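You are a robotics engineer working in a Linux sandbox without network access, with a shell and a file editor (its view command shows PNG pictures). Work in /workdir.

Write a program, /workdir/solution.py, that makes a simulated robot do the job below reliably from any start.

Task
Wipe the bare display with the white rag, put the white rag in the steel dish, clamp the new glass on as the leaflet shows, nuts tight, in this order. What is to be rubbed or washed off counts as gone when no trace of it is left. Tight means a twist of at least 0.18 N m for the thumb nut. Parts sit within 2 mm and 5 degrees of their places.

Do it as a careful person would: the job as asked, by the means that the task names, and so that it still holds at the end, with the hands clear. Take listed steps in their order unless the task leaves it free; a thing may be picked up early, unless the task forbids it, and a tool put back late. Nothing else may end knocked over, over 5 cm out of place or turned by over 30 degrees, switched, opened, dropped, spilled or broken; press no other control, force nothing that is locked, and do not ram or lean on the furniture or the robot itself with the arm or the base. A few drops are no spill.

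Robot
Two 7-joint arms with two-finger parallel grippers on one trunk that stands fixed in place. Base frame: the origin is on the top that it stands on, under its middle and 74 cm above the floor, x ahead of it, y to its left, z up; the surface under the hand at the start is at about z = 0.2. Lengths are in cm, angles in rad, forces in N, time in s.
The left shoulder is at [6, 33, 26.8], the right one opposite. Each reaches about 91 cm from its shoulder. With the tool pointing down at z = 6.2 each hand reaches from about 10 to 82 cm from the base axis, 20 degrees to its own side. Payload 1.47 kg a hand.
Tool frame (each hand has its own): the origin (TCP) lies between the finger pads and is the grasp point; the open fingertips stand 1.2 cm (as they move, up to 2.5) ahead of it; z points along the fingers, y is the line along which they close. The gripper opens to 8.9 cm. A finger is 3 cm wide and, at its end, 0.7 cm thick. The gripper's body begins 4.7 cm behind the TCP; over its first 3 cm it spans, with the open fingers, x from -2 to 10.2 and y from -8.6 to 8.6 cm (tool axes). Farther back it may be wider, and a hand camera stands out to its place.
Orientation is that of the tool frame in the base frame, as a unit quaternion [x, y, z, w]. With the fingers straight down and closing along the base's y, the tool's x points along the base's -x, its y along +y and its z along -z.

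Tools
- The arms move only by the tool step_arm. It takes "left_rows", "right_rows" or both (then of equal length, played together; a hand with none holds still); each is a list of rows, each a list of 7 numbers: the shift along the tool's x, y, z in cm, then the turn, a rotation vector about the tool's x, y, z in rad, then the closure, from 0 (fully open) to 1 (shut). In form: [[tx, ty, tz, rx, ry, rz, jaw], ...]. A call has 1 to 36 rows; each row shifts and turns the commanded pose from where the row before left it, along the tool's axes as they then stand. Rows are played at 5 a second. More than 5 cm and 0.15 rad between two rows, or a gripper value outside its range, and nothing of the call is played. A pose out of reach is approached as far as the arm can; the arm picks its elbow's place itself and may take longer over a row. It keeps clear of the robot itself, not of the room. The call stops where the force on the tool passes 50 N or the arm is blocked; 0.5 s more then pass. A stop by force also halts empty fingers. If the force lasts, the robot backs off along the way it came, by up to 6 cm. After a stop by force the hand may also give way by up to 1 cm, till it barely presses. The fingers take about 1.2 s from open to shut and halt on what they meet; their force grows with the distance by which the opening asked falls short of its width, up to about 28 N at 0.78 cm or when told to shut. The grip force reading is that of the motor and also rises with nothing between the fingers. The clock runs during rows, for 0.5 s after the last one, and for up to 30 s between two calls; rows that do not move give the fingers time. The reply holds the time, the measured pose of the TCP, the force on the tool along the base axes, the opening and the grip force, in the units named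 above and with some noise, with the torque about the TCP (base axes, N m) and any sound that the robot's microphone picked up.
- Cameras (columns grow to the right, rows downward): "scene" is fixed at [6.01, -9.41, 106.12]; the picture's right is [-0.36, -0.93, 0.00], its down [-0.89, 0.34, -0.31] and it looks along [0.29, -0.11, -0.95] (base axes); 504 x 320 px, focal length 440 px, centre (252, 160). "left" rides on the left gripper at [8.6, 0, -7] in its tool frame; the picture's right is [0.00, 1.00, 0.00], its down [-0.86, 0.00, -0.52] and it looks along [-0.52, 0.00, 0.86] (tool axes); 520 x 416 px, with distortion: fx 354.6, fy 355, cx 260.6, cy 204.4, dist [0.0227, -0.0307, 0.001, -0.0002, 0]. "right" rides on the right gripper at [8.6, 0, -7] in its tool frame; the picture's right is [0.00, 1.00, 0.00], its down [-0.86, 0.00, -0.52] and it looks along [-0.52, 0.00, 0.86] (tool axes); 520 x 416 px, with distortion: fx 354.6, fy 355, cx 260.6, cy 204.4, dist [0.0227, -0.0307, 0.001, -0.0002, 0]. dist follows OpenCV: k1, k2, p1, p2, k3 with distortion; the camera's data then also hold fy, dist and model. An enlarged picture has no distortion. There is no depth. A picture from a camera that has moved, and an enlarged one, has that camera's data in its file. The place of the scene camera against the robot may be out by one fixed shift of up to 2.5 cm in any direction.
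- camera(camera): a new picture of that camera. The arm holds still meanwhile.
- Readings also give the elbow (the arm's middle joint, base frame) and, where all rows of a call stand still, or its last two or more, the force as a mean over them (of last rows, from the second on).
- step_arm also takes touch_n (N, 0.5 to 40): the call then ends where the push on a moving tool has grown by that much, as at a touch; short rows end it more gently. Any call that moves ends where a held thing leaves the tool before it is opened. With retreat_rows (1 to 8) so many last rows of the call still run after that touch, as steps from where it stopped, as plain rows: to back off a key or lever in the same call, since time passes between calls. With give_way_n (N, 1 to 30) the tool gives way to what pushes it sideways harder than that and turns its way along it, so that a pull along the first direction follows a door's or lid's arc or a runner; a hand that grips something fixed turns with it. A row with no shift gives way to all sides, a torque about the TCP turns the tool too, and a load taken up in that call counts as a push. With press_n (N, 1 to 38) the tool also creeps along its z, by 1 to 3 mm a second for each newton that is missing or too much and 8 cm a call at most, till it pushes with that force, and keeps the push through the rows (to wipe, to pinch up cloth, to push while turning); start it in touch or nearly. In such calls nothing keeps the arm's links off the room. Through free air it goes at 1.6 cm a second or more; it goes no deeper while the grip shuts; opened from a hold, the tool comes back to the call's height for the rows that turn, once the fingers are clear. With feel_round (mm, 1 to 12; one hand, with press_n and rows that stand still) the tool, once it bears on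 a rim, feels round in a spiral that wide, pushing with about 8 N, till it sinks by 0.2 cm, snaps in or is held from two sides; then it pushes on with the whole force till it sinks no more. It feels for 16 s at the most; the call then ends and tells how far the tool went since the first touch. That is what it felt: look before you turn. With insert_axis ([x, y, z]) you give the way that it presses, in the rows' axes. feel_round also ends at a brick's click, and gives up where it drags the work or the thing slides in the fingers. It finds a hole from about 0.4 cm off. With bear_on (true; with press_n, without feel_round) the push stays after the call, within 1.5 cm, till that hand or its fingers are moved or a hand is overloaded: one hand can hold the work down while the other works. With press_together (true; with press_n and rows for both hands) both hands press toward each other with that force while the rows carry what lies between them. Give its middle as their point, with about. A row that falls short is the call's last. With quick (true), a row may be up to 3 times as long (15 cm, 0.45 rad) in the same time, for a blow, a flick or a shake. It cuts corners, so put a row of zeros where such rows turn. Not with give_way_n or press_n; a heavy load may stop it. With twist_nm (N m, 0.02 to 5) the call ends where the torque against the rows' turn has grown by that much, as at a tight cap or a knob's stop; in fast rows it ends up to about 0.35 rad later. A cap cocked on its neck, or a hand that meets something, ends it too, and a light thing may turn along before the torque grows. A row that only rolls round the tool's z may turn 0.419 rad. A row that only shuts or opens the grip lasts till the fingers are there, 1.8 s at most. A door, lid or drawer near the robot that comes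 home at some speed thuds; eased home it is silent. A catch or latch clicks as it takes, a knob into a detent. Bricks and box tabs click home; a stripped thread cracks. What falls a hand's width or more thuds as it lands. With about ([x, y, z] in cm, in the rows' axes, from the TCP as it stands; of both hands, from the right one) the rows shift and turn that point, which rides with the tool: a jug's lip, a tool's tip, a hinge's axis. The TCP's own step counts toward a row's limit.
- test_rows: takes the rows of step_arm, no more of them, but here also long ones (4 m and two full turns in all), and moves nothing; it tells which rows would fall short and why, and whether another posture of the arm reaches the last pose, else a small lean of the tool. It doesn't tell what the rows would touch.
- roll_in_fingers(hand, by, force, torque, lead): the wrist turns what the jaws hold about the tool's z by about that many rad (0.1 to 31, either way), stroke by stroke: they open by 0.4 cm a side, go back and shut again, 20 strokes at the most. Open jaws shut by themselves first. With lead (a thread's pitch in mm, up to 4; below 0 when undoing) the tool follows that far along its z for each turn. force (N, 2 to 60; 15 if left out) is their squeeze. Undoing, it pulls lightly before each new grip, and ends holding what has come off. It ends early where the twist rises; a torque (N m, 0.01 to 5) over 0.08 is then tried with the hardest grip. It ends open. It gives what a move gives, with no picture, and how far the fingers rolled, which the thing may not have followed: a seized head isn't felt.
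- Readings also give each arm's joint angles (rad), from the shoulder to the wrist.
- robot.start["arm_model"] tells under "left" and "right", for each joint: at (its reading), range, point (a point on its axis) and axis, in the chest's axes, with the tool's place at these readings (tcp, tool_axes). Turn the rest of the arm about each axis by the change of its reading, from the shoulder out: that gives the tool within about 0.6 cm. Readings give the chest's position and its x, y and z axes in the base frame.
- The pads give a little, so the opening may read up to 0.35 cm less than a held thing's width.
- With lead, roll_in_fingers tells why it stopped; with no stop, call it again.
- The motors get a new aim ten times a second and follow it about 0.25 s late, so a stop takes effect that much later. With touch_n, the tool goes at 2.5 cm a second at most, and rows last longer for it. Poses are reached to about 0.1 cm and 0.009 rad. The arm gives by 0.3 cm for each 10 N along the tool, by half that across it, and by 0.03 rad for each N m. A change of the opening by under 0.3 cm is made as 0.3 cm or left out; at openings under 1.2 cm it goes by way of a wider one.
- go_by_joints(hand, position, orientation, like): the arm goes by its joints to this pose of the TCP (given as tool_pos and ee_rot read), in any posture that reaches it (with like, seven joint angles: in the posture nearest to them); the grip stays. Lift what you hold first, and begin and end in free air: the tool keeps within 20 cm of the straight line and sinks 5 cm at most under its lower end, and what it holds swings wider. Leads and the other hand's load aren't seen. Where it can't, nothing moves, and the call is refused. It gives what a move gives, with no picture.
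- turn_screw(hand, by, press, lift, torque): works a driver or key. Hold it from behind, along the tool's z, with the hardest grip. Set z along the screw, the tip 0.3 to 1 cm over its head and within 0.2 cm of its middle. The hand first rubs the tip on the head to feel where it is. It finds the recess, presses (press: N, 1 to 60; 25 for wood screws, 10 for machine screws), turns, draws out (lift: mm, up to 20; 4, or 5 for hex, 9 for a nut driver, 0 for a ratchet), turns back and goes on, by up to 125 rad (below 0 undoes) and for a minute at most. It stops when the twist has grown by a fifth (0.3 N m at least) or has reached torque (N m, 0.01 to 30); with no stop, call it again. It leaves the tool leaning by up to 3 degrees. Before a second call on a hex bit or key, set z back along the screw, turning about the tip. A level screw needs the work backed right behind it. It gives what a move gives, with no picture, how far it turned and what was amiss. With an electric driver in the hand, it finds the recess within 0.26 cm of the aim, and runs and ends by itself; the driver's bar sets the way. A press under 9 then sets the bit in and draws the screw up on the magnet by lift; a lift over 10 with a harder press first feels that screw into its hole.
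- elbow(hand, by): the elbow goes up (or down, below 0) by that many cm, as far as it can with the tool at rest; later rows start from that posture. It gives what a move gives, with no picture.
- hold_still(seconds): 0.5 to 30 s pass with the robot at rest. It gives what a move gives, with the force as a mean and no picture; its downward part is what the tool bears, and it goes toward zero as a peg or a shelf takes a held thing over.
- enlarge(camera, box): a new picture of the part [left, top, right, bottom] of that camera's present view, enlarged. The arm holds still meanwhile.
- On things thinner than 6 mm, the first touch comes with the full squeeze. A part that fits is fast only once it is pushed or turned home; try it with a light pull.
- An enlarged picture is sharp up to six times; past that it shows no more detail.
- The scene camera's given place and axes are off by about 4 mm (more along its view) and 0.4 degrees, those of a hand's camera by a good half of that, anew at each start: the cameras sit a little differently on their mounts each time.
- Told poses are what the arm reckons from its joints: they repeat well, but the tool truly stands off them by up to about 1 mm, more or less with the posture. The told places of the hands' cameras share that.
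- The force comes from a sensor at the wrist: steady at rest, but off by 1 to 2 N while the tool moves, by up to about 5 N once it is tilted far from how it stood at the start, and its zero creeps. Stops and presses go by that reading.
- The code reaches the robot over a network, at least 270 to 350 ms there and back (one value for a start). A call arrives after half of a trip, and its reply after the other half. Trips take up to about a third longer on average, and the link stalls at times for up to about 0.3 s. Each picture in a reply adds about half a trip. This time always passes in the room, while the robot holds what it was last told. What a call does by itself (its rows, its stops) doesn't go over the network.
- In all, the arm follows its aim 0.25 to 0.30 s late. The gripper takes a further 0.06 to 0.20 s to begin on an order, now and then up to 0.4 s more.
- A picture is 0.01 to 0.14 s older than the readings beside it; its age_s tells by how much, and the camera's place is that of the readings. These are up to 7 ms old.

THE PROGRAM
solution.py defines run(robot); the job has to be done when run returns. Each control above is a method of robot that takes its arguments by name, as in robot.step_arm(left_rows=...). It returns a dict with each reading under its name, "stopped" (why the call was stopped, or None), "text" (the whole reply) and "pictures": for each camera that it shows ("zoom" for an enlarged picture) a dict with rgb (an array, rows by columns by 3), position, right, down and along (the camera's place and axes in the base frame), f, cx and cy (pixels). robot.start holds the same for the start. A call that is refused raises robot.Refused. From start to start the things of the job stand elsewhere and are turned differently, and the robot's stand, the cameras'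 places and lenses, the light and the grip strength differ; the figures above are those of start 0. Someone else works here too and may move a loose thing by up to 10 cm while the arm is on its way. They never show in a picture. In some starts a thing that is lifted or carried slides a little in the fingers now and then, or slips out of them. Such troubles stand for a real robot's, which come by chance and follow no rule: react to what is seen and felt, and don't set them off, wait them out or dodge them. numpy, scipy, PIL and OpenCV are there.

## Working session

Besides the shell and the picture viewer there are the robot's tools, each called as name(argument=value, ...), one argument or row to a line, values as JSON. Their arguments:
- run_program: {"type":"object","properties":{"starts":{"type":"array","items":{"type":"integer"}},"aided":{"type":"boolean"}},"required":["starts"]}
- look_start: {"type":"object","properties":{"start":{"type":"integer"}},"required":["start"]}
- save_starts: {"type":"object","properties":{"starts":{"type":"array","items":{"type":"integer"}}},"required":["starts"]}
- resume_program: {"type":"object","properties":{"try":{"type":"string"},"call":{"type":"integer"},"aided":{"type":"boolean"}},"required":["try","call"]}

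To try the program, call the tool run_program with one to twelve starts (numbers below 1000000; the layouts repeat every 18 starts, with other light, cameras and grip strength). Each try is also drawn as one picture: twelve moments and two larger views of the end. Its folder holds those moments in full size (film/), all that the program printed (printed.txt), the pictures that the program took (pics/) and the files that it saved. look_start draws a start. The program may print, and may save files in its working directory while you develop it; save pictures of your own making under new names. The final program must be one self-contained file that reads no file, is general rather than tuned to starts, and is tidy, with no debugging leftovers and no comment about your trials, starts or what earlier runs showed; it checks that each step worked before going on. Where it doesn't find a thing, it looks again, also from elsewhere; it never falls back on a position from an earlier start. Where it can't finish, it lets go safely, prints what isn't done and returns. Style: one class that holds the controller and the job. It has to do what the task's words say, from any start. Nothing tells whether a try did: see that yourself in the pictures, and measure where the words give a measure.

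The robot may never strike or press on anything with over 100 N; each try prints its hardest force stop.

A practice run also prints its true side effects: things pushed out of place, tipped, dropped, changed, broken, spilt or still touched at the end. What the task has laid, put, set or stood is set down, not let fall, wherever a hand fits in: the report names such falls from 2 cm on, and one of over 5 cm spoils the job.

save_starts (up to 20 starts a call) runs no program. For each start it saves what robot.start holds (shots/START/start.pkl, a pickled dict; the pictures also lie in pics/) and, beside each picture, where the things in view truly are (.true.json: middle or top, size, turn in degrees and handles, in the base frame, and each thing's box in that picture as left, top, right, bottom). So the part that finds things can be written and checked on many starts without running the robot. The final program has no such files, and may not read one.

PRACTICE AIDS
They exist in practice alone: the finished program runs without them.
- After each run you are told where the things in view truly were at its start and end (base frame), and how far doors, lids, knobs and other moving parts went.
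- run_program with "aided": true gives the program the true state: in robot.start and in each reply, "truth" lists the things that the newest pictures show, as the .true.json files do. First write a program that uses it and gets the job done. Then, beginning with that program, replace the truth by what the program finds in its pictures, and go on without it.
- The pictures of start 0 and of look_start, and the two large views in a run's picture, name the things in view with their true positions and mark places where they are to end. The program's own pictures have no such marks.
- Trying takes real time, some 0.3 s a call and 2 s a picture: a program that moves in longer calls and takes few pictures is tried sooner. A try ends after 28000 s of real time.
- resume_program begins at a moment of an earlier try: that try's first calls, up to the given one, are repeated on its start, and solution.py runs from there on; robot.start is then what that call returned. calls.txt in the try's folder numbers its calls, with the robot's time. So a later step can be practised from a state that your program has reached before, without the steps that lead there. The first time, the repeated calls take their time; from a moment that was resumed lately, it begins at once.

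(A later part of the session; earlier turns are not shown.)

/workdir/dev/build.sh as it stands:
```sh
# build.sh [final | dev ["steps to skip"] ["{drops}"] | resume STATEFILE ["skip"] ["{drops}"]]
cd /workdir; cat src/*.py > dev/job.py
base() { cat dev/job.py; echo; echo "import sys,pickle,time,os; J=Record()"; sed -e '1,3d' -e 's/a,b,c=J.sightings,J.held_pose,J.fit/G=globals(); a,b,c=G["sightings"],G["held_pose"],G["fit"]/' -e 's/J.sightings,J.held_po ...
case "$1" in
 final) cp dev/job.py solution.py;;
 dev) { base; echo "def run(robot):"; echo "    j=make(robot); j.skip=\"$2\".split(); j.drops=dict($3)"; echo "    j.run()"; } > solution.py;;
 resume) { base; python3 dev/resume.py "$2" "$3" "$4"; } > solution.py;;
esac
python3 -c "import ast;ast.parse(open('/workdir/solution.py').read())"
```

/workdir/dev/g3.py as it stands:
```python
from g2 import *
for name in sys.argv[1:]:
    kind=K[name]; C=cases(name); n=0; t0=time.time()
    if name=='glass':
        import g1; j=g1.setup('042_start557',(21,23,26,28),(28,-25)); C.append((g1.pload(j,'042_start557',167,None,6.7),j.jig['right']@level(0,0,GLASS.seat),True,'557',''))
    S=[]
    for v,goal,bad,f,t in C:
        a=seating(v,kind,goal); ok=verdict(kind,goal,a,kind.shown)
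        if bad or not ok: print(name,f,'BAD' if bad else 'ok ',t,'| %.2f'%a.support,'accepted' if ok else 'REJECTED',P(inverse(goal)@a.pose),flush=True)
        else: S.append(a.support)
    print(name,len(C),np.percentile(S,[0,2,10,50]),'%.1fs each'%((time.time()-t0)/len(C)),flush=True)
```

```bash
cd /workdir; cat src/e_plan.py; awk 'length>120{print FILENAME": "FNR}' src/*.py; python3 -m pyflakes dev/job.py 2>&1 | head; cd dev; python3 g3.py plate glass 2>&1 | grep -v BAD
```

```text
    # ------------------------------------------------------------------ planning grasps

    def obstacles(self, but):
        """Outline and top of everything that is known to lie on the bench, except one thing."""
        jig = self.jig["right"]
        solids = [(jig, slab(23.0, 11.0), JIG_TOP), (jig @ level(GUIDE_ALONG, 0, 0, np.pi), FORK, GUIDE.entry),
                  (self.rest, slab(21.0, 7.8), 0.6)]
        solids += [(jig, disc(0.8, x, sides=8), STUD.tip) for x in (-STUD.along, STUD.along)]
        solids += [(self.rest @ level(0, y, 0), slab(21.0, 0.8), DISPLAY.rests) for y in (-3.5, 3.5)]
        for thing in self.things:
            if thing.number != but.number:
                base = self.lying(thing)
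                solids += [(base, outline, base[2, 3] + top) for outline, top in thing.kind.solids]
        return [(apply(flat(pose), np.c_[outline, np.zeros(len(outline))])[:, :2], top)
                for pose, outline, top in solids]

    @staticmethod
    def turned(kind, pose):
        """The pose and its turned forms that take the same room."""
        turns = (0, 4) if kind.period else (0, 4, 2, 6, 1, 3, 5, 7)
        return [pose @ level(0, 0, 0, turn * np.pi / 4) for turn in turns]

    @staticmethod
    def toppled(thing):
        return bool(thing.kind.falls) and thing.pose[2, 2] < 0.7

    def lying(self, thing):
        """A thing's pose as far as the hand can follow it, rid of small errors in height and tilt.

        For a toppled thing it is a level pose about its middle, with x the way that its top points.
        """
        pose, kind, slack = thing.pose, thing.kind, 0.2 if thing.examined else 0.45
        if self.toppled(thing):
            return level(*(pose @ kind.middle)[:3, 3], np.arctan2(pose[1, 2], pose[0, 2])) @ inverse(kind.middle)
        if np.abs(pose[2, :2]) @ kind.size[:2] > max(1.5 * slack, 0.5 * (not kind.period)):
            lean = turn_of(inverse(flat(pose)) @ pose)
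            return flat(pose) @ frame(turn=lean * min(1.0, 0.5 / np.linalg.norm(lean)))
        ground = MAT * (distance_to(self.mat, pose[:2, 3]) < 0)
        usual = kind.rests if MAT < kind.rests < pose[2, 3] + slack else ground
        return at_height(flat(pose), usual if abs(pose[2, 3] - usual) < slack else max(pose[2, 3], ground))

    @staticmethod
    def finger_room(obstacles, pose, opening, held, spare):
        """For fingers that close at this pose: how much higher they have to stay for what lies under their tips,
        up to spare, and the least gap between them or the hand and what is higher than that."""
        outer, tip = opening / 2 + 0.7, fingertip(held)
        profile = [(y, 0) for y in np.arange(held / 2 + 0.2, outer, 0.6)] + [(outer + y, up) for y, up in FINGER_BACK]
        hand = [(x, side * y, tip - up) for x in np.linspace(-1.5, 1.5, 5) for y, up in profile for side in (-1, 1)]
        points = apply(pose, hand + HAND_BODY)
        rise, room = 0.0, 2.0
        for outline, top in obstacles:
            gaps, over = distance_to(outline, points[:, :2]), top + 0.03 - points[:, 2]
            low = over < spare + 0.1
            rise, room = over[low & (gaps < 0.2)].max(initial=rise), gaps[~low].min(initial=room)
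        return min(rise, spare), room

    def best_goal(self, arm, load, goals):
        """Of the goals, the one at which the arm has the most room with its load, and that room."""
        rooms = [min(self.room_at(arm, goal @ inverse(load.in_hand), load.kind.held + 1.0, load), 4.0)
                 for goal in goals]
        best = int(np.argmax([room - 0.3 * (rank // 2) for rank, room in enumerate(rooms)]))
        return best, rooms[best]

    def grasps(self, thing, offsets):
        """The ways in which fingers can close on a thing as it lies without striking anything, the best first."""
        kind, base = thing.kind, self.lying(thing)
        obstacles = [(outline, top) for outline, top in self.obstacles(thing) + [(self.mat, MAT), (slab(400, 400), 0)]
                     if distance_to(outline, base[:2, 3]) < kind.size[0] / 2 + 11]
        bite, slant = kind.bite - 0.12 * min(thing.misses, 2), 0.0
        turns = (0.0, np.pi) if kind.period else np.arange(24) * np.pi / 12
        if self.toppled(thing):
            bite, slant = kind.middle[2, 3] - 0.7, RIGHTING.start
            turns = turns if thing.pose[2, 2] < -0.95 else (0.0,)
        spares = [kind.middle[2, 3] - bite] + [GUIDE.entry] * kind.soft      # cloth may lie on top of other things
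        found = []
        for offset, turn, play, spare in itertools.product(offsets, turns, (1.4, 0.7), spares):
            tips = level(0, 0, 0, turn) @ frame((offset, 0, bite), (0, slant, 0))
            grasp = tips @ pointing_down(0, 0, fingertip(kind.held), 0.0)
            opening = min(kind.size[1] + play, FULL_OPENING)
            rise, gap = self.finger_room(obstacles, base @ grasp, opening, kind.held, spare)
            failed = sum(apart(grasp, other) < 0.5 and abs(np.sin(turn - heading_of(other))) < 0.4
                         for other in thing.failed)
            merit = (4 * min(gap, 0.8) - 3 * rise / spare - 0.8 * (offset != kind.offsets[0]) - 0.5 * abs(offset)
                     - 1.0 * (play < 1) - 4.0 * failed - 3.0 * (spare > spares[0]))
            grasp = lifted(grasp, rise)
            if gap > 0 and failed < 2:
                found.append(Record(grasp=grasp, pose=base @ grasp, opening=opening, feel=rise > 0 and not kind.soft,
                                    in_hand=inverse(grasp) @ level(0, 0, 0, 0 if kind.period else turn),
                                    spare=spare - rise, merit=merit))
        return sorted(found, key=lambda grasp: -grasp.merit)

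    def plan(self, thing, goals, relay=False):
        """The best way to take a thing up so that it can be put at one of the goals; None if there is none.

        For a relay, which ends in the open, the thing may be taken anywhere along its length.
        """
        kind, best, at_goal = thing.kind, None, {}
        offsets = np.linspace(-1, 1, 11) * (kind.size[0] / 2 - 0.4) if relay and kind.period else kind.offsets
        for grasp in self.grasps(thing, offsets):
            for arm in ARMS:
                hand, style = arm
                effort = 0.3 * (apart(self.tool(hand), level(*PARKING[hand, self.style(hand)])) < 2)
                merit = grasp.merit - effort - 1.0 * (style != self.style(hand)) - 1.0 * relay
                if best is not None and merit + 1 < best.merit:
                    continue
                key = (arm, *np.round(grasp.in_hand[0], 1))
                if key not in at_goal:
                    at_goal[key] = self.best_goal(arm, Record(kind=kind, in_hand=grasp.in_hand), goals)[1]
                room = at_goal[key] if at_goal[key] <= 0 else min(self.room_at(arm, grasp.pose, grasp.opening),
                                                                  at_goal[key], 2.0)
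                if room > 0:
                    merit += room / 2 - 0.1 * abs(self.posture(*arm, grasp.pose)[6] - self.joints(hand)[6])
                    if best is None or merit > best.merit:
                        best = Record(**{**vars(grasp), "arm": arm, "merit": merit, "relay": relay})
        return best

    def free_spots(self, thing, near):
        """Level poses on the bare mat with room for a thing and the fingers, the nearest first."""
        x, y = np.meshgrid(np.arange(BENCH[0], BENCH[2], 2.0), np.arange(BENCH[1], BENCH[3], 2.0))
        places = np.c_[x.ravel(), y.ravel()]
        places = places[np.argsort(np.linalg.norm(places - near[:2, 3], axis=1))]
        length, width = thing.kind.size[:2]
        headings = np.arange(4) * np.pi / 4 if thing.kind.period else np.zeros(1)
        spine = np.linspace(-1, 1, 7)[:, None] * max(length - width, 0) / 2
        ways = np.c_[np.cos(headings), np.sin(headings)]
        points = places[:, None, None] + spine * ways[:, None]
        room = -distance_to(self.mat, points) - 1.0
        for outline, _ in self.obstacles(thing):
            room = np.minimum(room, distance_to(outline, points))
        fits = (room.min(2) > width / 2 + 1.2) & (room[..., 3] > width / 2 + 2.4)
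        return [level(*places[place], MAT, headings[turn]) for place, turn in np.argwhere(fits)]

    def spots_for(self, thing, near, goals=None):
        """Where a thing can be set down: on the rest that it came from, or on a free spot, the nearest first.

        If goals are given, only places from which it can be taken to one of them count.
        """
        spots = [thing.origin] if thing.kind.rests > MAT and thing.origin is not None else []
        for spot in spots + self.free_spots(thing, near)[:100]:
            trial = Record(**{**vars(thing), "pose": spot, "failed": [], "misses": 0})
            onward = None if goals is None else self.plan(trial, goals)
            if goals is None or (onward is not None and onward.merit > 0):
                yield spot

    def plan_fetch(self, thing, goals):
        """The best way to take a thing to one of the goals, if need be by way of a spot from which another
        arm or another grasp can go on with it; None if there is none."""
        direct = self.plan(thing, goals)
        if direct is not None and direct.merit > 0:
            return direct
        for spot in itertools.islice(self.spots_for(thing, self.jig["right"] @ level(0, -6, 0), goals), 20):
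            relay = self.plan(thing, self.turned(thing.kind, spot), relay=True)
            if relay is not None:
                return relay if direct is None or relay.merit > direct.merit else direct
        return direct

    def plan_righting(self, thing):
        """A way to take a toppled thing and to set it down turned toward upright; None if there is none."""
        kind, obstacles = thing.kind, self.obstacles(thing)
        grasp = next((grasp for grasp in self.grasps(thing, kind.offsets) for arm in ARMS
                      if self.room_at(arm, grasp.pose, grasp.opening) > 0), None)
        swing = min(np.arccos(thing.pose[2, 2]), RIGHTING.swing)
        swung = frame((0, 0, 1.3), (0, -swing, 0)) @ inverse(kind.middle)
        for spot in self.free_spots(thing, thing.pose)[:150:3] if grasp else ():
            goals = [pose @ swung for pose in self.turned(kind, spot)]
            goals = [goal for goal in goals
                     if self.finger_room(obstacles, goal @ inverse(grasp.in_hand), grasp.opening, kind.held, 0)[1] > 1]
            plan = self.plan(thing, goals) if goals else None
            if plan is not None:
                plan.goal = goals[self.best_goal(plan.arm, Record(kind=kind, in_hand=plan.in_hand), goals)[0]]
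                return plan
        return None

    def ways_out(self, thing):
        """Level shifts that bring a thing toward the open without pushing it against anything, the best first."""
        rim = apply(thing.pose, np.concatenate([face.points[face.rim] for face in thing.kind.faces]))
        headings, lengths = np.arange(16) * np.pi / 8, np.arange(0, 10, 0.5)
        shifts = np.c_[np.cos(headings), np.sin(headings)][:, None] * lengths[:, None]
        outlines = [outline for outline, top in self.obstacles(thing) if top > rim[:, 2].min() + 0.2]
        outlines += [self.links[hand].points[0, :2] + disc(2 * COLUMN_RADIUS + 8, sides=12) for hand in HANDS]
        if self.leaflet is not None:
            outlines.append(apply(self.leaflet, np.c_[slab(LEAFLET.width + 10, 24.0), np.zeros(4)])[:, :2])
        room = np.array([distance_to(outline, rim[:, :2] + shifts[:, :, None]).min(-1) for outline in outlines])
        passable = (np.minimum.accumulate(room, 2) > np.minimum(room[..., :1], 0) - 0.15).all(0)
        merit = np.where(passable & (lengths > 1), np.minimum(room, 2.5).sum(0) - 0.1 * lengths, -np.inf)
        best = [shifts[way, merit[way].argmax()] for way in np.argsort(-merit.max(1)) if passable[way, 3]]
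        return [frame((*shift * min(1.0, thing.kind.size[1] / np.linalg.norm(shift)), 0)) for shift in best]

    def plan_pull(self, thing):
        """A way to draw a thing toward the open with the shut fingertips on its top; None if there is none."""
        kind, obstacles = thing.kind, self.obstacles(thing)
        middle = thing.pose @ kind.middle
        top = middle[2, 3] + (kind.size[0] if self.toppled(thing) and middle[2, 2] > -0.8 else kind.wall) / 2
        places = [at_height(flat(middle @ frame((along, 0, 0))), top)
                  for along in np.array([0, 1, -1]) * max(kind.size[0] - kind.size[1], 0) / 2]
        poses = [way @ pointing_down(*aside, fingertip(0), 0) for aside in ((0, 0), (1.0, 0), (0, 0.7))
                 for place in places for way in self.turned(kind, place)]
        poses = [pose for pose in poses if self.finger_room(obstacles, pose, 0, 0, 0.0)[1] > 0.1]
        for shift, pose, arm in itertools.product(self.ways_out(thing), poses, ARMS):
            if min(self.room_at(arm, pose, 0), self.room_at(arm, shift @ pose, 0)) > 0:
                return Record(arm=arm, pose=pose, shift=shift, opening=0.0)
        return None
python3.13: No module named pyflakes
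plate 92 [0.58 0.62 0.7  0.83] 0.0s each
jig (27.93 -24.99 1.40 90.2° t0.0) [ 0.09 -0.17 -0.08] [0.08 0.05 0.06] 0.9625
glass 93 [0.91 0.92 0.93 0.99] 0.1s each
```

```bash
cd /workdir; sh dev/build.sh final; cp -r src dev/src_v7; wc -l solution.py; grep -n "open(\|pickle\|truth\|import " solution.py; md5sum solution.py
```

```text
1731 solution.py
7:import itertools
8:import re
9:from types import SimpleNamespace as Record
11:import cv2
12:import numpy as np
13:from scipy.ndimage import distance_transform_edt
14:from scipy.spatial.transform import Rotation
46f6cb75dcd82d9c160404837d0f301e  solution.py
```

run_program(
  starts=[600,601,602,603,604,605,606,607,608,609,610,611],
)

```text
start 600: the program ran to its end; ended at 924 s after 286 calls; force stops 0; side effects: none; picture: runs/044_start600/film.png
truly, at the start (base frame, cm): white rag middle [33.9, -31.3, 1.5], its own corners [[35.6, -28.7, 2.2], [36.4, -29.4, 1.6], [36.2, -29.4, 1.0], [34.9, -29.1, 0.5]], 31% lying open; bare display middle [17.1, -1.6, 1.5], turned 1.0 degrees; dish top [36.5, -19.8, 0.6], turned -90.0 degrees; end guide middle [42.1, -62.2, 0.8], turned -79.0 degrees; cover glass middle [16.9, 9.4, 1.4], turned 1.0 degrees; silicone pad middle [24.6, -44.9, 0.6], turned -82.0 degrees; pressure plate middle [15.4, -61.6, 0.6], turned -177.0 degrees; nylon washer middle [47.0, -44.5, 0.5], turned -71.0 degrees; nylon washer middle [33.1, -43.6, 0.5], turned 71.0 degrees; thumb nut middle [32.9, -3.9, 0.9], turned 105.0 degrees; thumb nut middle [27.8, 0.9, 0.9], turned 0.0 degrees; steel dish middle [36.5, -19.8, 1.3], turned -90.0 degrees; leaflet middle [57.6, -16.4, 13.5], turned -85.0 degrees; glass rest middle [17.0, 4.4, 0.8], turned -89.0 degrees
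truly, at the end (base frame, cm): white rag middle [36.7, -17.9, 1.5], its own corners [[40.5, -15.1, 2.0], [40.0, -15.9, 2.8], [37.0, -22.3, 1.5], [37.8, -22.0, 1.0]], 54% lying open; bare display middle [23.0, -25.1, 2.0], turned -90.0 degrees; dish top [36.5, -19.8, 0.6], turned -90.0 degrees; end guide middle [23.0, -31.6, 2.0], turned -90.0 degrees; cover glass middle [23.0, -25.1, 2.2], turned 90.0 degrees; silicone pad middle [23.0, -25.0, 2.6], turned -90.0 degrees; pressure plate middle [22.9, -24.9, 3.3], turned -90.0 degrees; thumb nut middle [23.0, -34.6, 4.9], turned 37.0 degrees; thumb nut middle [23.0, -15.4, 4.9], turned -99.0 degrees; stock carton middle [60.1, 26.4, 7.5], turned 3.0 degrees; stock carton middle [60.3, 26.7, 4.5], turned 0.0 degrees; stock carton middle [60.5, 27.0, 1.5], turned -2.0 degrees; steel dish middle [36.5, -19.8, 1.3], turned -90.0 degrees
The job is done.

start 601: the program ran to its end; ended at 941 s after 282 calls; force stops 0; side effects: none; picture: runs/044_start601/film.png
truly, at the start (base frame, cm): white rag middle [38.9, -21.3, 1.5], its own corners [[40.6, -18.7, 2.2], [41.4, -19.4, 1.6], [41.2, -19.4, 1.0], [39.9, -19.1, 0.5]], 31% lying open; bare display middle [29.6, 9.2, 1.5], turned 23.0 degrees; dish top [41.5, -9.8, 0.6], turned -90.0 degrees; end guide middle [23.1, -55.1, 0.8], turned -136.0 degrees; cover glass middle [25.2, 19.3, 1.4], turned 23.0 degrees; silicone pad middle [38.8, -32.7, 0.6], turned -115.0 degrees; pressure plate middle [19.7, -34.1, 0.6], turned -88.0 degrees; nylon washer middle [44.5, -44.9, 0.5], turned 93.0 degrees; nylon washer middle [31.9, -49.5, 0.5], turned -41.0 degrees; thumb nut middle [33.5, 0.4, 0.9], turned 75.0 degrees; thumb nut middle [42.0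, 7.1, 0.9], turned 33.0 degrees; glass rest middle [27.2, 14.7, 0.8], turned -67.0 degrees; steel dish middle [41.5, -9.8, 1.3], turned -90.0 degrees; leaflet middle [65.3, -14.0, 13.5], turned -94.0 degrees
truly, at the end (base frame, cm): white rag middle [41.4, -10.3, 1.3], its own corners [[44.5, -6.7, 1.3], [43.6, -6.9, 2.8], [43.1, -13.9, 1.8], [43.6, -14.3, 1.2]], 54% lying open; dish top [41.5, -9.8, 0.6], turned -90.0 degrees; end guide middle [28.0, -21.6, 2.0], turned -90.0 degrees; silicone pad middle [28.0, -15.0, 2.6], turned -90.0 degrees; pressure plate middle [28.0, -15.0, 3.3], turned -90.0 degrees; thumb nut middle [28.0, -24.6, 4.9], turned 70.0 degrees; thumb nut middle [28.0, -5.4, 4.9], turned -139.0 degrees; glass rest middle [27.2, 14.7, 0.8], turned -67.0 degrees; stock carton middle [65.1, 36.4, 7.5], turned 3.0 degrees; stock carton middle [65.3, 36.7, 4.5], turned 0.0 degrees; stock carton middle [65.5, 37.0, 1.5], turned -2.0 degrees
The job is done.

start 602: the program ran to its end; ended at 948 s after 282 calls; force stops 0; side effects: none; picture: runs/044_start602/film.png
truly, at the start (base frame, cm): white rag middle [38.9, -26.3, 1.5], its own corners [[40.6, -23.7, 2.2], [41.4, -24.4, 1.6], [41.2, -24.4, 1.0], [39.9, -24.1, 0.5]], 31% lying open; bare display middle [24.1, -0.9, 1.5], turned -14.0 degrees; dish top [42.5, -8.4, 0.6], turned -179.0 degrees; end guide middle [44.4, -33.3, 0.8], turned 25.0 degrees; cover glass middle [26.8, 9.8, 1.4], turned -14.0 degrees; silicone pad middle [40.2, -44.1, 0.6], turned -22.0 degrees; pressure plate middle [19.6, -54.9, 0.6], turned -121.0 degrees; nylon washer middle [38.1, -60.6, 0.5], turned 148.0 degrees; nylon washer middle [32.7, -52.2, 0.5], turned -69.0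 degrees; thumb nut middle [20.1, -14.6, 0.9], turned 91.0 degrees; thumb nut middle [40.5, 4.5, 0.9], turned 125.0 degrees; steel dish middle [42.5, -8.4, 1.3], turned -179.0 degrees; leaflet middle [64.2, -18.0, 13.5], turned -98.0 degrees; glass rest middle [25.6, 4.9, 0.8], turned -104.0 degrees
truly, at the end (base frame, cm): white rag middle [42.9, -7.5, 2.3], its own corners [[41.5, -10.4, 2.8], [40.8, -9.5, 1.9], [40.4, -8.4, 1.2], [41.3, -8.9, 0.9]], 30% lying open; bare display middle [28.0, -20.0, 2.0], turned -90.0 degrees; dish top [42.5, -8.4, 0.6], turned -179.0 degrees; end guide middle [28.0, -26.5, 2.0], turned -89.0 degrees; cover glass middle [28.0, -20.0, 2.2], turned -90.0 degrees; silicone pad middle [28.1, -20.0, 2.6], turned -90.0 degrees; pressure plate middle [28.0, -20.0, 3.3], turned -90.0 degrees; thumb nut middle [28.0, -29.6, 5.0], turned 165.0 degrees; thumb nut middle [28.0, -10.4, 4.9], turned -53.0 degrees; stock carton middle [65.3, 31.7, 4.5], turned 0.0 degrees
The job is done.

start 603: the program ran to its end; ended at 996 s after 308 calls; force stops 0; side effects: none; picture: runs/044_start603/film.png
truly, at the start (base frame, cm): white rag middle [38.9, -31.4, 1.5], its own corners [[40.5, -28.7, 2.2], [41.4, -29.4, 1.6], [41.2, -29.4, 1.0], [39.9, -29.1, 0.5]], 31% lying open; bare display middle [23.6, -3.2, 1.5], turned 10.0 degrees; dish top [39.6, -18.7, 0.6], turned -80.0 degrees; end guide middle [42.3, -67.3, 0.8], turned 36.0 degrees; cover glass middle [21.6, 7.6, 1.4], turned 10.0 degrees; silicone pad middle [39.8, -43.8, 0.6], turned -94.0 degrees; pressure plate middle [28.7, -59.0, 0.6], turned 88.0 degrees; nylon washer middle [53.3, -44.5, 0.5], turned -148.0 degrees; thumb nut middle [34.4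, -3.4, 0.9], turned 92.0 degrees; thumb nut middle [38.9, -5.5, 0.9], turned -86.0 degrees; leaflet middle [63.9, -17.6, 13.5], turned -96.0 degrees; steel dish middle [39.6, -18.7, 1.3], turned -80.0 degrees; glass rest middle [22.5, 2.7, 0.8], turned -80.0 degrees; stock carton middle [65.1, 26.4, 7.5], turned 3.0 degrees; stock carton middle [65.3, 26.7, 4.5], turned 0.0 degrees
truly, at the end (base frame, cm): white rag middle [39.8, -18.4, 1.3], its own corners [[39.8, -13.7, 1.0], [39.9, -14.5, 1.8], [44.0, -20.4, 1.8], [43.8, -20.2, 1.1]], 58% lying open; bare display middle [28.0, -25.1, 2.0], turned -90.0 degrees; dish top [39.6, -18.7, 0.6], turned -80.0 degrees; end guide middle [28.0, -31.6, 2.0], turned -90.0 degrees; cover glass middle [28.0, -25.1, 2.2], turned 90.0 degrees; silicone pad middle [28.0, -25.0, 2.6], turned -90.0 degrees; pressure plate middle [27.9, -25.0, 3.3], turned 90.0 degrees; nylon washer middle [28.0, -15.3, 4.0], turned -41.0 degrees; thumb nut middle [28.0, -15.4, 4.9], turned -102.0 degrees; thumb nut middle [28.0, -34.6, 4.9], turned -112.0 degrees
Mishap: the rag does not lie in the dish.
Mishap: the fingers did not close on the rag.
The job is done.

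start 604: the program ran to its end; ended at 1035 s after 301 calls; force stops 0; side effects: none; picture: runs/044_start604/film.png
truly, at the start (base frame, cm): white rag middle [38.9, -26.4, 1.5], its own corners [[40.5, -23.7, 2.2], [41.4, -24.4, 1.6], [41.2, -24.4, 1.0], [39.9, -24.1, 0.5]], 31% lying open; bare display middle [27.9, 0.8, 1.5], turned 24.0 degrees; dish top [41.5, -14.8, 0.6], turned -90.0 degrees; end guide middle [41.0, -42.4, 0.8], turned -4.0 degrees; cover glass middle [23.5, 10.8, 1.4], turned 24.0 degrees; silicone pad middle [32.8, -41.3, 0.6], turned -96.0 degrees; nylon washer middle [49.6, -32.9, 0.5], turned -119.0 degrees; nylon washer middle [31.8, -57.8, 0.5], turned -159.0 degrees; thumb nut middle [43.4, 9.8, 0.9], turned -111.0 degrees; thumb nut middle [40.5, -2.2, 0.9], turned 111.0 degrees; steel dish middle [41.5, -14.8, 1.3], turned -90.0 degrees; glass rest middle [25.5, 6.3, 0.8], turned -66.0 degrees; leaflet middle [65.1, -22.6, 13.5], turned -93.0 degrees; stock carton middle [65.1, 31.4, 7.5], turned 3.0 degrees; stock carton middle [65.3, 31.7, 4.5], turned 0.0 degrees
truly, at the end (base frame, cm): white rag middle [41.0, -15.6, 1.3], its own corners [[43.5, -11.6, 1.5], [43.1, -12.1, 2.3], [43.2, -19.3, 1.8], [43.6, -19.2, 1.0]], 56% lying open; dish top [41.5, -14.8, 0.6], turned -90.0 degrees; end guide middle [28.0, -26.6, 2.0], turned -90.0 degrees; cover glass middle [28.0, -20.0, 2.2], turned 90.0 degrees; silicone pad middle [28.1, -20.0, 2.6], turned -90.0 degrees; pressure plate middle [28.0, -19.9, 3.4], turned 90.0 degrees; nylon washer middle [28.0, -10.4, 3.9], turned -164.0 degrees; thumb nut middle [28.0, -10.4, 4.9], turned 162.0 degrees; thumb nut middle [28.0, -29.6, 5.0], turned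 111.0 degrees; stock carton middle [65.1, 31.4, 7.5], turned 3.0 degrees; stock carton middle [65.3, 31.7, 4.5], turned 0.0 degrees
Mishap: the fingers did not close on the end guide.
The job is done.

start 605: the program ran to its end; ended at 948 s after 315 calls; force stops 0; side effects: none; picture: runs/044_start605/film.png
truly, at the start (base frame, cm): white rag middle [38.9, -26.4, 1.5], its own corners [[40.5, -23.7, 2.2], [41.4, -24.4, 1.6], [41.2, -24.4, 1.0], [39.9, -24.1, 0.5]], 31% lying open; bare display middle [20.2, 2.6, 1.5], turned -13.0 degrees; dish top [41.5, -14.8, 0.6], turned -90.0 degrees; end guide middle [35.1, -59.5, 0.8], turned -66.0 degrees; cover glass middle [22.6, 13.3, 1.4], turned -13.0 degrees; silicone pad middle [45.2, -41.7, 0.6], turned 129.0 degrees; pressure plate middle [19.5, -58.3, 0.6], turned 133.0 degrees; nylon washer middle [21.1, -38.6, 0.5], turned 57.0 degrees; nylon washer middle [48.1, -56.0, 0.5], turned 157.0 degrees; thumb nut middle [36.7, 17.1, 0.9], turned 102.0 degrees; thumb nut middle [22.1, -6.9, 0.9], turned -56.0 degrees; steel dish middle [41.5, -14.8, 1.3], turned -90.0 degrees; leaflet middle [64.3, -27.4, 13.5], turned -88.0 degrees; glass rest middle [21.5, 8.5, 0.8], turned -103.0 degrees
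truly, at the end (base frame, cm): white rag middle [42.1, -13.5, 1.3], its own corners [[45.9, -10.8, 1.8], [45.6, -11.3, 2.4], [42.4, -18.0, 1.7], [43.0, -17.7, 1.2]], 56% lying open; dish top [41.5, -14.8, 0.6], turned -90.0 degrees; end guide middle [28.0, -26.6, 2.0], turned -90.0 degrees; cover glass middle [28.0, -20.0, 2.2], turned -90.0 degrees; silicone pad middle [28.0, -20.2, 2.6], turned 89.0 degrees; pressure plate middle [27.9, -20.1, 3.4], turned 90.0 degrees; nylon washer middle [27.9, -10.5, 4.0], turned 112.0 degrees; thumb nut middle [28.0, -10.4, 4.9], turned 78.0 degrees; thumb nut middle [28.0, -29.6, 5.0], turned 124.0 degrees; stock carton middle [65.1, 31.4, 7.5], turned 3.0 degrees; stock carton middle [65.3, 31.7, 4.5], turned 0.0 degrees
Mishap: the fingers did not close on the end guide.
The job is done.

start 606: the program ran to its end; ended at 920 s after 309 calls; force stops 0; side effects: none; picture: runs/044_start606/film.png
truly, at the start (base frame, cm): white rag middle [38.9, -21.3, 1.5], its own corners [[40.6, -18.7, 2.2], [41.4, -19.4, 1.6], [41.2, -19.4, 1.0], [39.9, -19.1, 0.5]], 31% lying open; bare display middle [24.4, 1.8, 1.5], turned 17.0 degrees; dish top [41.5, -9.8, 0.6], turned -90.0 degrees; end guide middle [47.1, -45.8, 0.8], turned 50.0 degrees; cover glass middle [21.3, 12.3, 1.4], turned 17.0 degrees; silicone pad middle [35.6, -36.0, 0.6], turned -113.0 degrees; pressure plate middle [24.7, -41.1, 0.6], turned -86.0 degrees; nylon washer middle [45.4, -21.3, 0.5], turned 80.0 degrees; nylon washer middle [39.3, -26.1, 0.5], turned -143.0 degrees; thumb nut middle [19.3, -18.8, 0.8], turned 79.0 degrees; thumb nut middle [45.1, 1.0, 0.9], turned -46.0 degrees; leaflet middle [63.0, -8.0, 13.5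], turned -80.0 degrees; steel dish middle [41.5, -9.8, 1.3], turned -90.0 degrees; glass rest middle [22.7, 7.5, 0.8], turned -73.0 degrees
truly, at the end (base frame, cm): white rag middle [41.3, -10.1, 1.3], its own corners [[44.0, -6.4, 1.4], [43.4, -6.6, 2.2], [43.2, -13.9, 1.8], [43.6, -14.0, 1.0]], 55% lying open; bare display middle [28.0, -15.0, 2.0], turned -90.0 degrees; dish top [41.5, -9.8, 0.6], turned -90.0 degrees; end guide middle [28.0, -21.6, 2.0], turned -90.0 degrees; cover glass middle [28.0, -15.0, 2.2], turned 90.0 degrees; silicone pad middle [28.0, -14.9, 2.6], turned -90.0 degrees; pressure plate middle [28.0, -14.9, 3.3], turned -90.0 degrees; thumb nut middle [28.0, -24.6, 5.0], turned 25.0 degrees; thumb nut middle [28.0, -5.4, 4.9], turned 157.0 degrees; stock carton middle [65.1, 36.4, 7.5], turned 3.0 degrees; stock carton middle [65.3, 36.7, 4.5], turned 0.0 degrees; stock carton middle [65.5, 37.0, 1.5], turned -2.0 degrees
Mishap: the nut hangs askew in the fingers.
Mishap: the nut slipped out of the fingers.
The job is done.

start 607: the program ran to its end; ended at 1015 s after 338 calls; force stops 0; side effects: none; picture: runs/044_start607/film.png
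truly, at the start (base frame, cm): white rag middle [33.9, -26.4, 1.5], its own corners [[35.5, -23.7, 2.2], [36.4, -24.4, 1.6], [36.2, -24.4, 1.0], [34.9, -24.1, 0.5]], 31% lying open; bare display middle [17.8, 0.0, 1.5], turned 12.0 degrees; dish top [36.5, -14.8, 0.6], turned -90.0 degrees; end guide middle [36.7, -34.2, 0.8], turned 88.0 degrees; cover glass middle [15.5, 10.7, 1.4], turned 12.0 degrees; silicone pad middle [37.4, -56.5, 0.6], turned 94.0 degrees; pressure plate middle [17.2, -48.2, 0.6], turned -100.0 degrees; nylon washer middle [26.2, -54.5, 0.5], turned -86.0 degrees; nylon washer middle [31.4, -45.3, 0.5], turned -173.0 degrees; thumb nut middle [34.7, 22.3, 0.9], turned -3.0 degrees; thumb nut middle [14.7, -17.3, 0.9], turned -105.0 degrees; steel dish middle [36.5, -14.8, 1.3], turned -90.0 degrees; leaflet middle [55.9, -32.8, 13.5], turned -92.0 degrees; glass rest middle [16.5, 5.8, 0.8], turned -78.0 degrees
truly, at the end (base frame, cm): white rag middle [37.1, -13.7, 1.3], its own corners [[40.9, -11.4, 2.1], [40.7, -11.8, 2.5], [36.9, -18.2, 1.6], [37.6, -18.0, 1.2]], 56% lying open; dish top [36.5, -14.8, 0.6], turned -90.0 degrees; end guide middle [23.0, -26.6, 2.0], turned -90.0 degrees; cover glass middle [23.0, -20.0, 2.2], turned 90.0 degrees; silicone pad middle [23.1, -19.9, 2.6], turned -90.0 degrees; pressure plate middle [23.0, -19.9, 3.4], turned -90.0 degrees; nylon washer middle [22.9, -10.3, 4.0], turned -157.0 degrees; thumb nut middle [23.0, -10.4, 4.9], turned 21.0 degrees; thumb nut middle [23.0, -29.6, 5.0], turned 179.0 degrees; stock carton middle [60.1, 31.4, 7.5], turned 3.0 degrees; stock carton middle [60.3, 31.7, 4.5], turned 0.0 degrees; stock carton middle [60.5, 32.0, 1.5], turned -2.0 degrees
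Mishap: the fingers met something at the pad.
Mishap: the nut hangs askew in the fingers.
The job is done.

start 608: the program ran to its end; ended at 937 s after 311 calls; force stops 0; side effects: none; picture: runs/044_start608/film.png
truly, at the start (base frame, cm): white rag middle [33.9, -21.4, 1.5], its own corners [[35.6, -18.7, 2.2], [36.4, -19.4, 1.6], [36.2, -19.4, 1.0], [34.9, -19.1, 0.5]], 31% lying open; bare display middle [28.3, 7.0, 1.5], turned 31.0 degrees; dish top [36.1, -10.9, 0.6], turned -18.0 degrees; end guide middle [39.8, -43.7, 0.8], turned -175.0 degrees; cover glass middle [22.6, 16.4, 1.4], turned 31.0 degrees; silicone pad middle [27.3, -40.3, 0.6], turned -94.0 degrees; pressure plate middle [18.0, -47.8, 0.6], turned -87.0 degrees; nylon washer middle [17.0, -2.6, 0.5], turned -121.0 degrees; nylon washer middle [38.3, -53.1, 0.5], turned -129.0 degrees; thumb nut middle [14.8, -15.6, 0.9], turned -29.0 degrees; thumb nut middle [44.6, 6.3, 0.9], turned -127.0 degrees; steel dish middle [36.1, -10.9, 1.3], turned -18.0 degrees; glass rest middle [25.2, 12.1, 0.8], turned -59.0 degrees; leaflet middle [59.5, -13.7, 13.5], turned -93.0 degrees
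truly, at the end (base frame, cm): white rag middle [36.3, -11.5, 1.3], its own corners [[33.0, -8.1, 1.6], [33.4, -8.5, 2.5], [40.4, -10.3, 1.9], [40.4, -9.9, 1.0]], 54% lying open; bare display middle [23.1, -15.1, 2.0], turned -90.0 degrees; dish top [36.1, -10.9, 0.6], turned -18.0 degrees; end guide middle [23.0, -21.6, 2.0], turned -90.0 degrees; cover glass middle [23.0, -15.0, 2.2], turned 90.0 degrees; silicone pad middle [23.0, -14.9, 2.6], turned -90.0 degrees; pressure plate middle [23.0, -14.9, 3.4], turned -90.0 degrees; thumb nut middle [23.0, -24.6, 5.0], turned 70.0 degrees; thumb nut middle [23.0, -5.4, 4.9], turned 47.0 degrees; stock carton middle [60.1, 36.4, 7.5], turned 3.0 degrees; stock carton middle [60.3, 36.7, 4.5], turned 0.0 degrees; stock carton middle [60.5, 37.0, 1.5], turned -2.0 degrees; glass rest middle [25.2, 12.1, 0.8], turned -59.0 degrees
Mishap: the nut hangs askew in the fingers.
The job is done.

start 609: the program ran to its end; ended at 989 s after 324 calls; force stops 0; side effects: none; picture: runs/044_start609/film.png
truly, at the start (base frame, cm): white rag middle [38.9, -26.3, 1.5], its own corners [[40.6, -23.7, 2.2], [41.4, -24.4, 1.6], [41.2, -24.4, 1.0], [39.9, -24.1, 0.5]], 31% lying open; bare display middle [26.7, -0.6, 1.5], turned -13.0 degrees; dish top [41.5, -14.8, 0.6], turned -90.0 degrees; end guide middle [46.0, -61.6, 0.8], turned -14.0 degrees; cover glass middle [29.3, 10.1, 1.4], turned -13.0 degrees; silicone pad middle [41.4, -42.4, 0.6], turned 31.0 degrees; pressure plate middle [23.0, -48.8, 0.6], turned -118.0 degrees; nylon washer middle [40.6, -31.6, 0.5], turned 1.0 degrees; nylon washer middle [27.6, -63.5, 0.4], turned 55.0 degrees; thumb nut middle [47.6, -2.9, 0.9], turned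 118.0 degrees; thumb nut middle [53.4, 0.3, 0.9], turned 134.0 degrees; steel dish middle [41.5, -14.8, 1.3], turned -90.0 degrees; leaflet middle [62.5, -25.6, 13.5], turned -94.0 degrees; glass rest middle [28.1, 5.2, 0.8], turned -103.0 degrees
truly, at the end (base frame, cm): white rag middle [41.4, -15.4, 1.3], its own corners [[44.3, -11.8, 1.6], [43.7, -12.1, 2.7], [43.2, -19.2, 1.8], [43.6, -19.3, 1.3]], 54% lying open; dish top [41.5, -14.8, 0.6], turned -90.0 degrees; end guide middle [28.0, -26.6, 2.0], turned -90.0 degrees; cover glass middle [28.0, -20.0, 2.2], turned -90.0 degrees; silicone pad middle [28.1, -19.9, 2.6], turned 90.0 degrees; pressure plate middle [28.0, -20.0, 3.4], turned -90.0 degrees; nylon washer middle [28.0, -10.5, 4.0], turned 16.0 degrees; thumb nut middle [28.0, -10.4, 4.9], turned -12.0 degrees; stock carton middle [65.1, 31.4, 7.5], turned 3.0 degrees; stock carton middle [65.3, 31.7, 4.5], turned 0.0 degrees
Mishap: the washer hangs askew in the fingers.
Mishap: the fingers did not close on the nut.
The job is done.

start 610: the program ran to its end; ended at 918 s after 295 calls; force stops 0; side effects: none; picture: runs/044_start610/film.png
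truly, at the start (base frame, cm): white rag middle [38.9, -21.3, 1.5], its own corners [[40.6, -18.7, 2.2], [41.4, -19.4, 1.6], [41.2, -19.4, 1.0], [39.9, -19.1, 0.5]], 31% lying open; bare display middle [19.6, 3.1, 1.4], turned 3.0 degrees; dish top [41.5, -9.8, 0.6], turned -90.0 degrees; end guide middle [29.0, -53.7, 0.8], turned 104.0 degrees; cover glass middle [19.1, 14.1, 1.3], turned 3.0 degrees; silicone pad middle [29.6, -42.3, 0.6], turned -101.0 degrees; pressure plate middle [20.1, -42.8, 0.6], turned -85.0 degrees; nylon washer middle [38.4, -31.4, 0.5], turned 49.0 degrees; thumb nut middle [50.7, 5.0, 0.9], turned -113.0 degrees; thumb nut middle [35.0, 13.0, 0.9], turned -165.0 degrees; steel dish middle [41.5, -9.8, 1.3], turned -90.0 degrees; leaflet middle [62.7, -26.5, 13.5], turned -104.0 degrees
truly, at the end (base frame, cm): white rag middle [42.3, -9.1, 1.4], its own corners [[46.0, -7.7, 2.8], [45.7, -7.7, 3.3], [41.7, -13.5, 1.6], [42.4, -13.4, 1.2]], 54% lying open; dish top [41.5, -9.8, 0.6], turned -90.0 degrees; end guide middle [28.0, -21.6, 2.0], turned -90.0 degrees; cover glass middle [28.0, -15.0, 2.2], turned 90.0 degrees; silicone pad middle [28.0, -15.0, 2.6], turned -90.0 degrees; pressure plate middle [28.0, -15.0, 3.3], turned -90.0 degrees; nylon washer middle [27.9, -5.3, 4.0], turned -53.0 degrees; thumb nut middle [28.0, -24.6, 5.0], turned 160.0 degrees; thumb nut middle [28.0, -5.4, 4.9], turned 43.0 degrees; stock carton middle [65.1, 36.4, 7.5], turned 3.0 degrees; stock carton middle [65.3, 36.7, 4.5], turned 0.0 degrees; stock carton middle [65.5, 37.0, 1.5], turned -2.0 degrees
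The job is done.

start 611: the program ran to its end; ended at 862 s after 277 calls; force stops 0; side effects: none; picture: runs/044_start611/film.png
truly, at the start (base frame, cm): white rag middle [38.9, -31.4, 1.5], its own corners [[40.5, -28.7, 2.2], [41.4, -29.4, 1.6], [41.2, -29.4, 1.0], [39.9, -29.1, 0.5]], 31% lying open; bare display middle [19.5, -3.3, 1.5], turned -31.0 degrees; dish top [41.5, -19.8, 0.6], turned -90.0 degrees; end guide middle [41.9, -43.8, 0.8], turned -18.0 degrees; cover glass middle [25.1, 6.1, 1.4], turned -31.0 degrees; silicone pad middle [33.0, -43.2, 0.6], turned -86.0 degrees; pressure plate middle [19.4, -61.4, 0.6], turned 166.0 degrees; nylon washer middle [50.3, -60.1, 0.5], turned 61.0 degrees; nylon washer middle [40.2, -60.0, 0.5], turned 155.0 degrees; thumb nut middle [30.2, 15.9, 0.9], turned 10.0 degrees; thumb nut middle [31.8, -12.1, 0.9], turned 9.0 degrees; steel dish middle [41.5, -19.8, 1.3], turned -90.0 degrees; leaflet middle [58.9, -28.2, 13.5], turned -87.0 degrees; glass rest middle [22.6, 1.8, 0.8], turned -121.0 degrees; stock carton middle [65.1, 26.4, 7.5], turned 3.0 degrees; stock carton middle [65.3, 26.7, 4.5], turned 0.0 degrees
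truly, at the end (base frame, cm): white rag middle [42.3, -19.6, 1.4], its own corners [[39.9, -23.2, 0.9], [40.0, -23.6, 1.5], [39.2, -16.2, 1.6], [40.8, -15.6, 1.1]], 55% lying open; bare display middle [28.0, -25.0, 2.0], turned -90.0 degrees; dish top [41.5, -19.8, 0.6], turned -90.0 degrees; end guide middle [28.0, -31.6, 2.0], turned -90.0 degrees; silicone pad middle [28.0, -25.0, 2.6], turned -90.0 degrees; pressure plate middle [28.0, -25.0, 3.3], turned 90.0 degrees; thumb nut middle [28.0, -15.4, 4.9], turned 164.0 degrees; thumb nut middle [28.0, -34.6, 4.9], turned 68.0 degrees
The job is done.
```

```bash
cd /workdir; cat dev/pp.py; ls runs/044_start605 runs/044_start605/film; ls runs/044_start605/pics | grep png | tr '\n' ' '; grep -n "camera\|feel" runs/044_start605/calls.txt | sed -n '28,60p' | cut -c1-140
```

```text
import cv2,sys,glob,numpy as np
run=sys.argv[1]; cols=int(sys.argv[2]); ims=[]
for n in sys.argv[3:]:
    f=glob.glob(f'/workdir/runs/{run}/pics/{int(n):03d}_*.png')[0]; im=np.clip(cv2.imread(f)*1.3,0,255).astype(np.uint8)
    cv2.putText(im,n,(5,25),0,0.9,(0,255,255),2); ims.append(im)
while len(ims)%cols: ims.append(ims[0]*0)
cv2.imwrite('/workdir/dev/m.png',np.vstack([np.hstack(ims[i:i+cols]) for i in range(0,len(ims),cols)]))
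runs/044_start605:
calls.txt
film
film.png
pics
printed.txt
solution.py

runs/044_start605/film:
00_0s.png
01_28s.png
02_63s.png
03_111s.png
04_145s.png
05_193s.png
06_240s.png
07_302s.png
08_374s.png
09_528s.png
10_774s.png
11_948s.png
000_left.png 000_right.png 000_scene.png 004_left.png 006_left.png 015_right.png 018_right.png 021_right.png 023_right.png 026_right.png 028_right.png 036_left.png 038_left.png 041_left.png 043_left.png 047_left.png 056_left.png 058_left.png 069_left.png 071_left.png 082_left.png 084_left.png 094_left.png 096_left.png 099_left.png 106_left.png 112_right.png 122_right.png 129_right.png 136_right.png 143_right.png 146_right.png 153_right.png 158_right.png 163_right.png 166_right.png 173_right.png 176_right.png 182_right.png 185_right.png 192_right.png 195_right.png 200_right.png 204_right.png 210_right.png 213_right.png 219_right.png 227_right.png 234_right.png 239_right.png 244_right.png 248_right.png 256_right.png 260_right.png 265_right.png 269_right.png 276_right.png 279_right.png 286_right.png 289_right.png 295_right.png 298_right.png 304_right.png 310_left.png 316_left.png 320_left.png 325_left.png 352_right.png 359_right.png 116:116 257.0 s camera
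119:119 265.4 s camera
125:125 276.5 s camera
129:129 284.5 s camera
134:134 292.1 s camera
137:137 296.8 s camera
143:143 308.1 s camera
146:146 313.9 s camera
151:151 321.2 s camera
154:154 325.8 s camera
160:160 336.3 s camera
163:163 342.3 s camera
168:168 349.3 s camera
171:171 354.6 s camera
177:177 365.6 s camera
180:180 372.1 s camera
185:185 379.0 s camera
192:192 394.9 s camera
199:199 407.2 s camera
203:203 416.0 s camera
208:208 425.5 s camera
212:212 432.4 s camera
219:219 444.2 s camera
223:223 451.5 s camera
228:228 459.9 s camera
231:231 463.2 s camera
238:238 475.0 s camera
241:241 481.0 s camera
247:247 504.9 s camera
250:250 508.6 s camera
256:256 519.9 s camera
259:259 523.9 s camera
264:264 531.5 s camera
```

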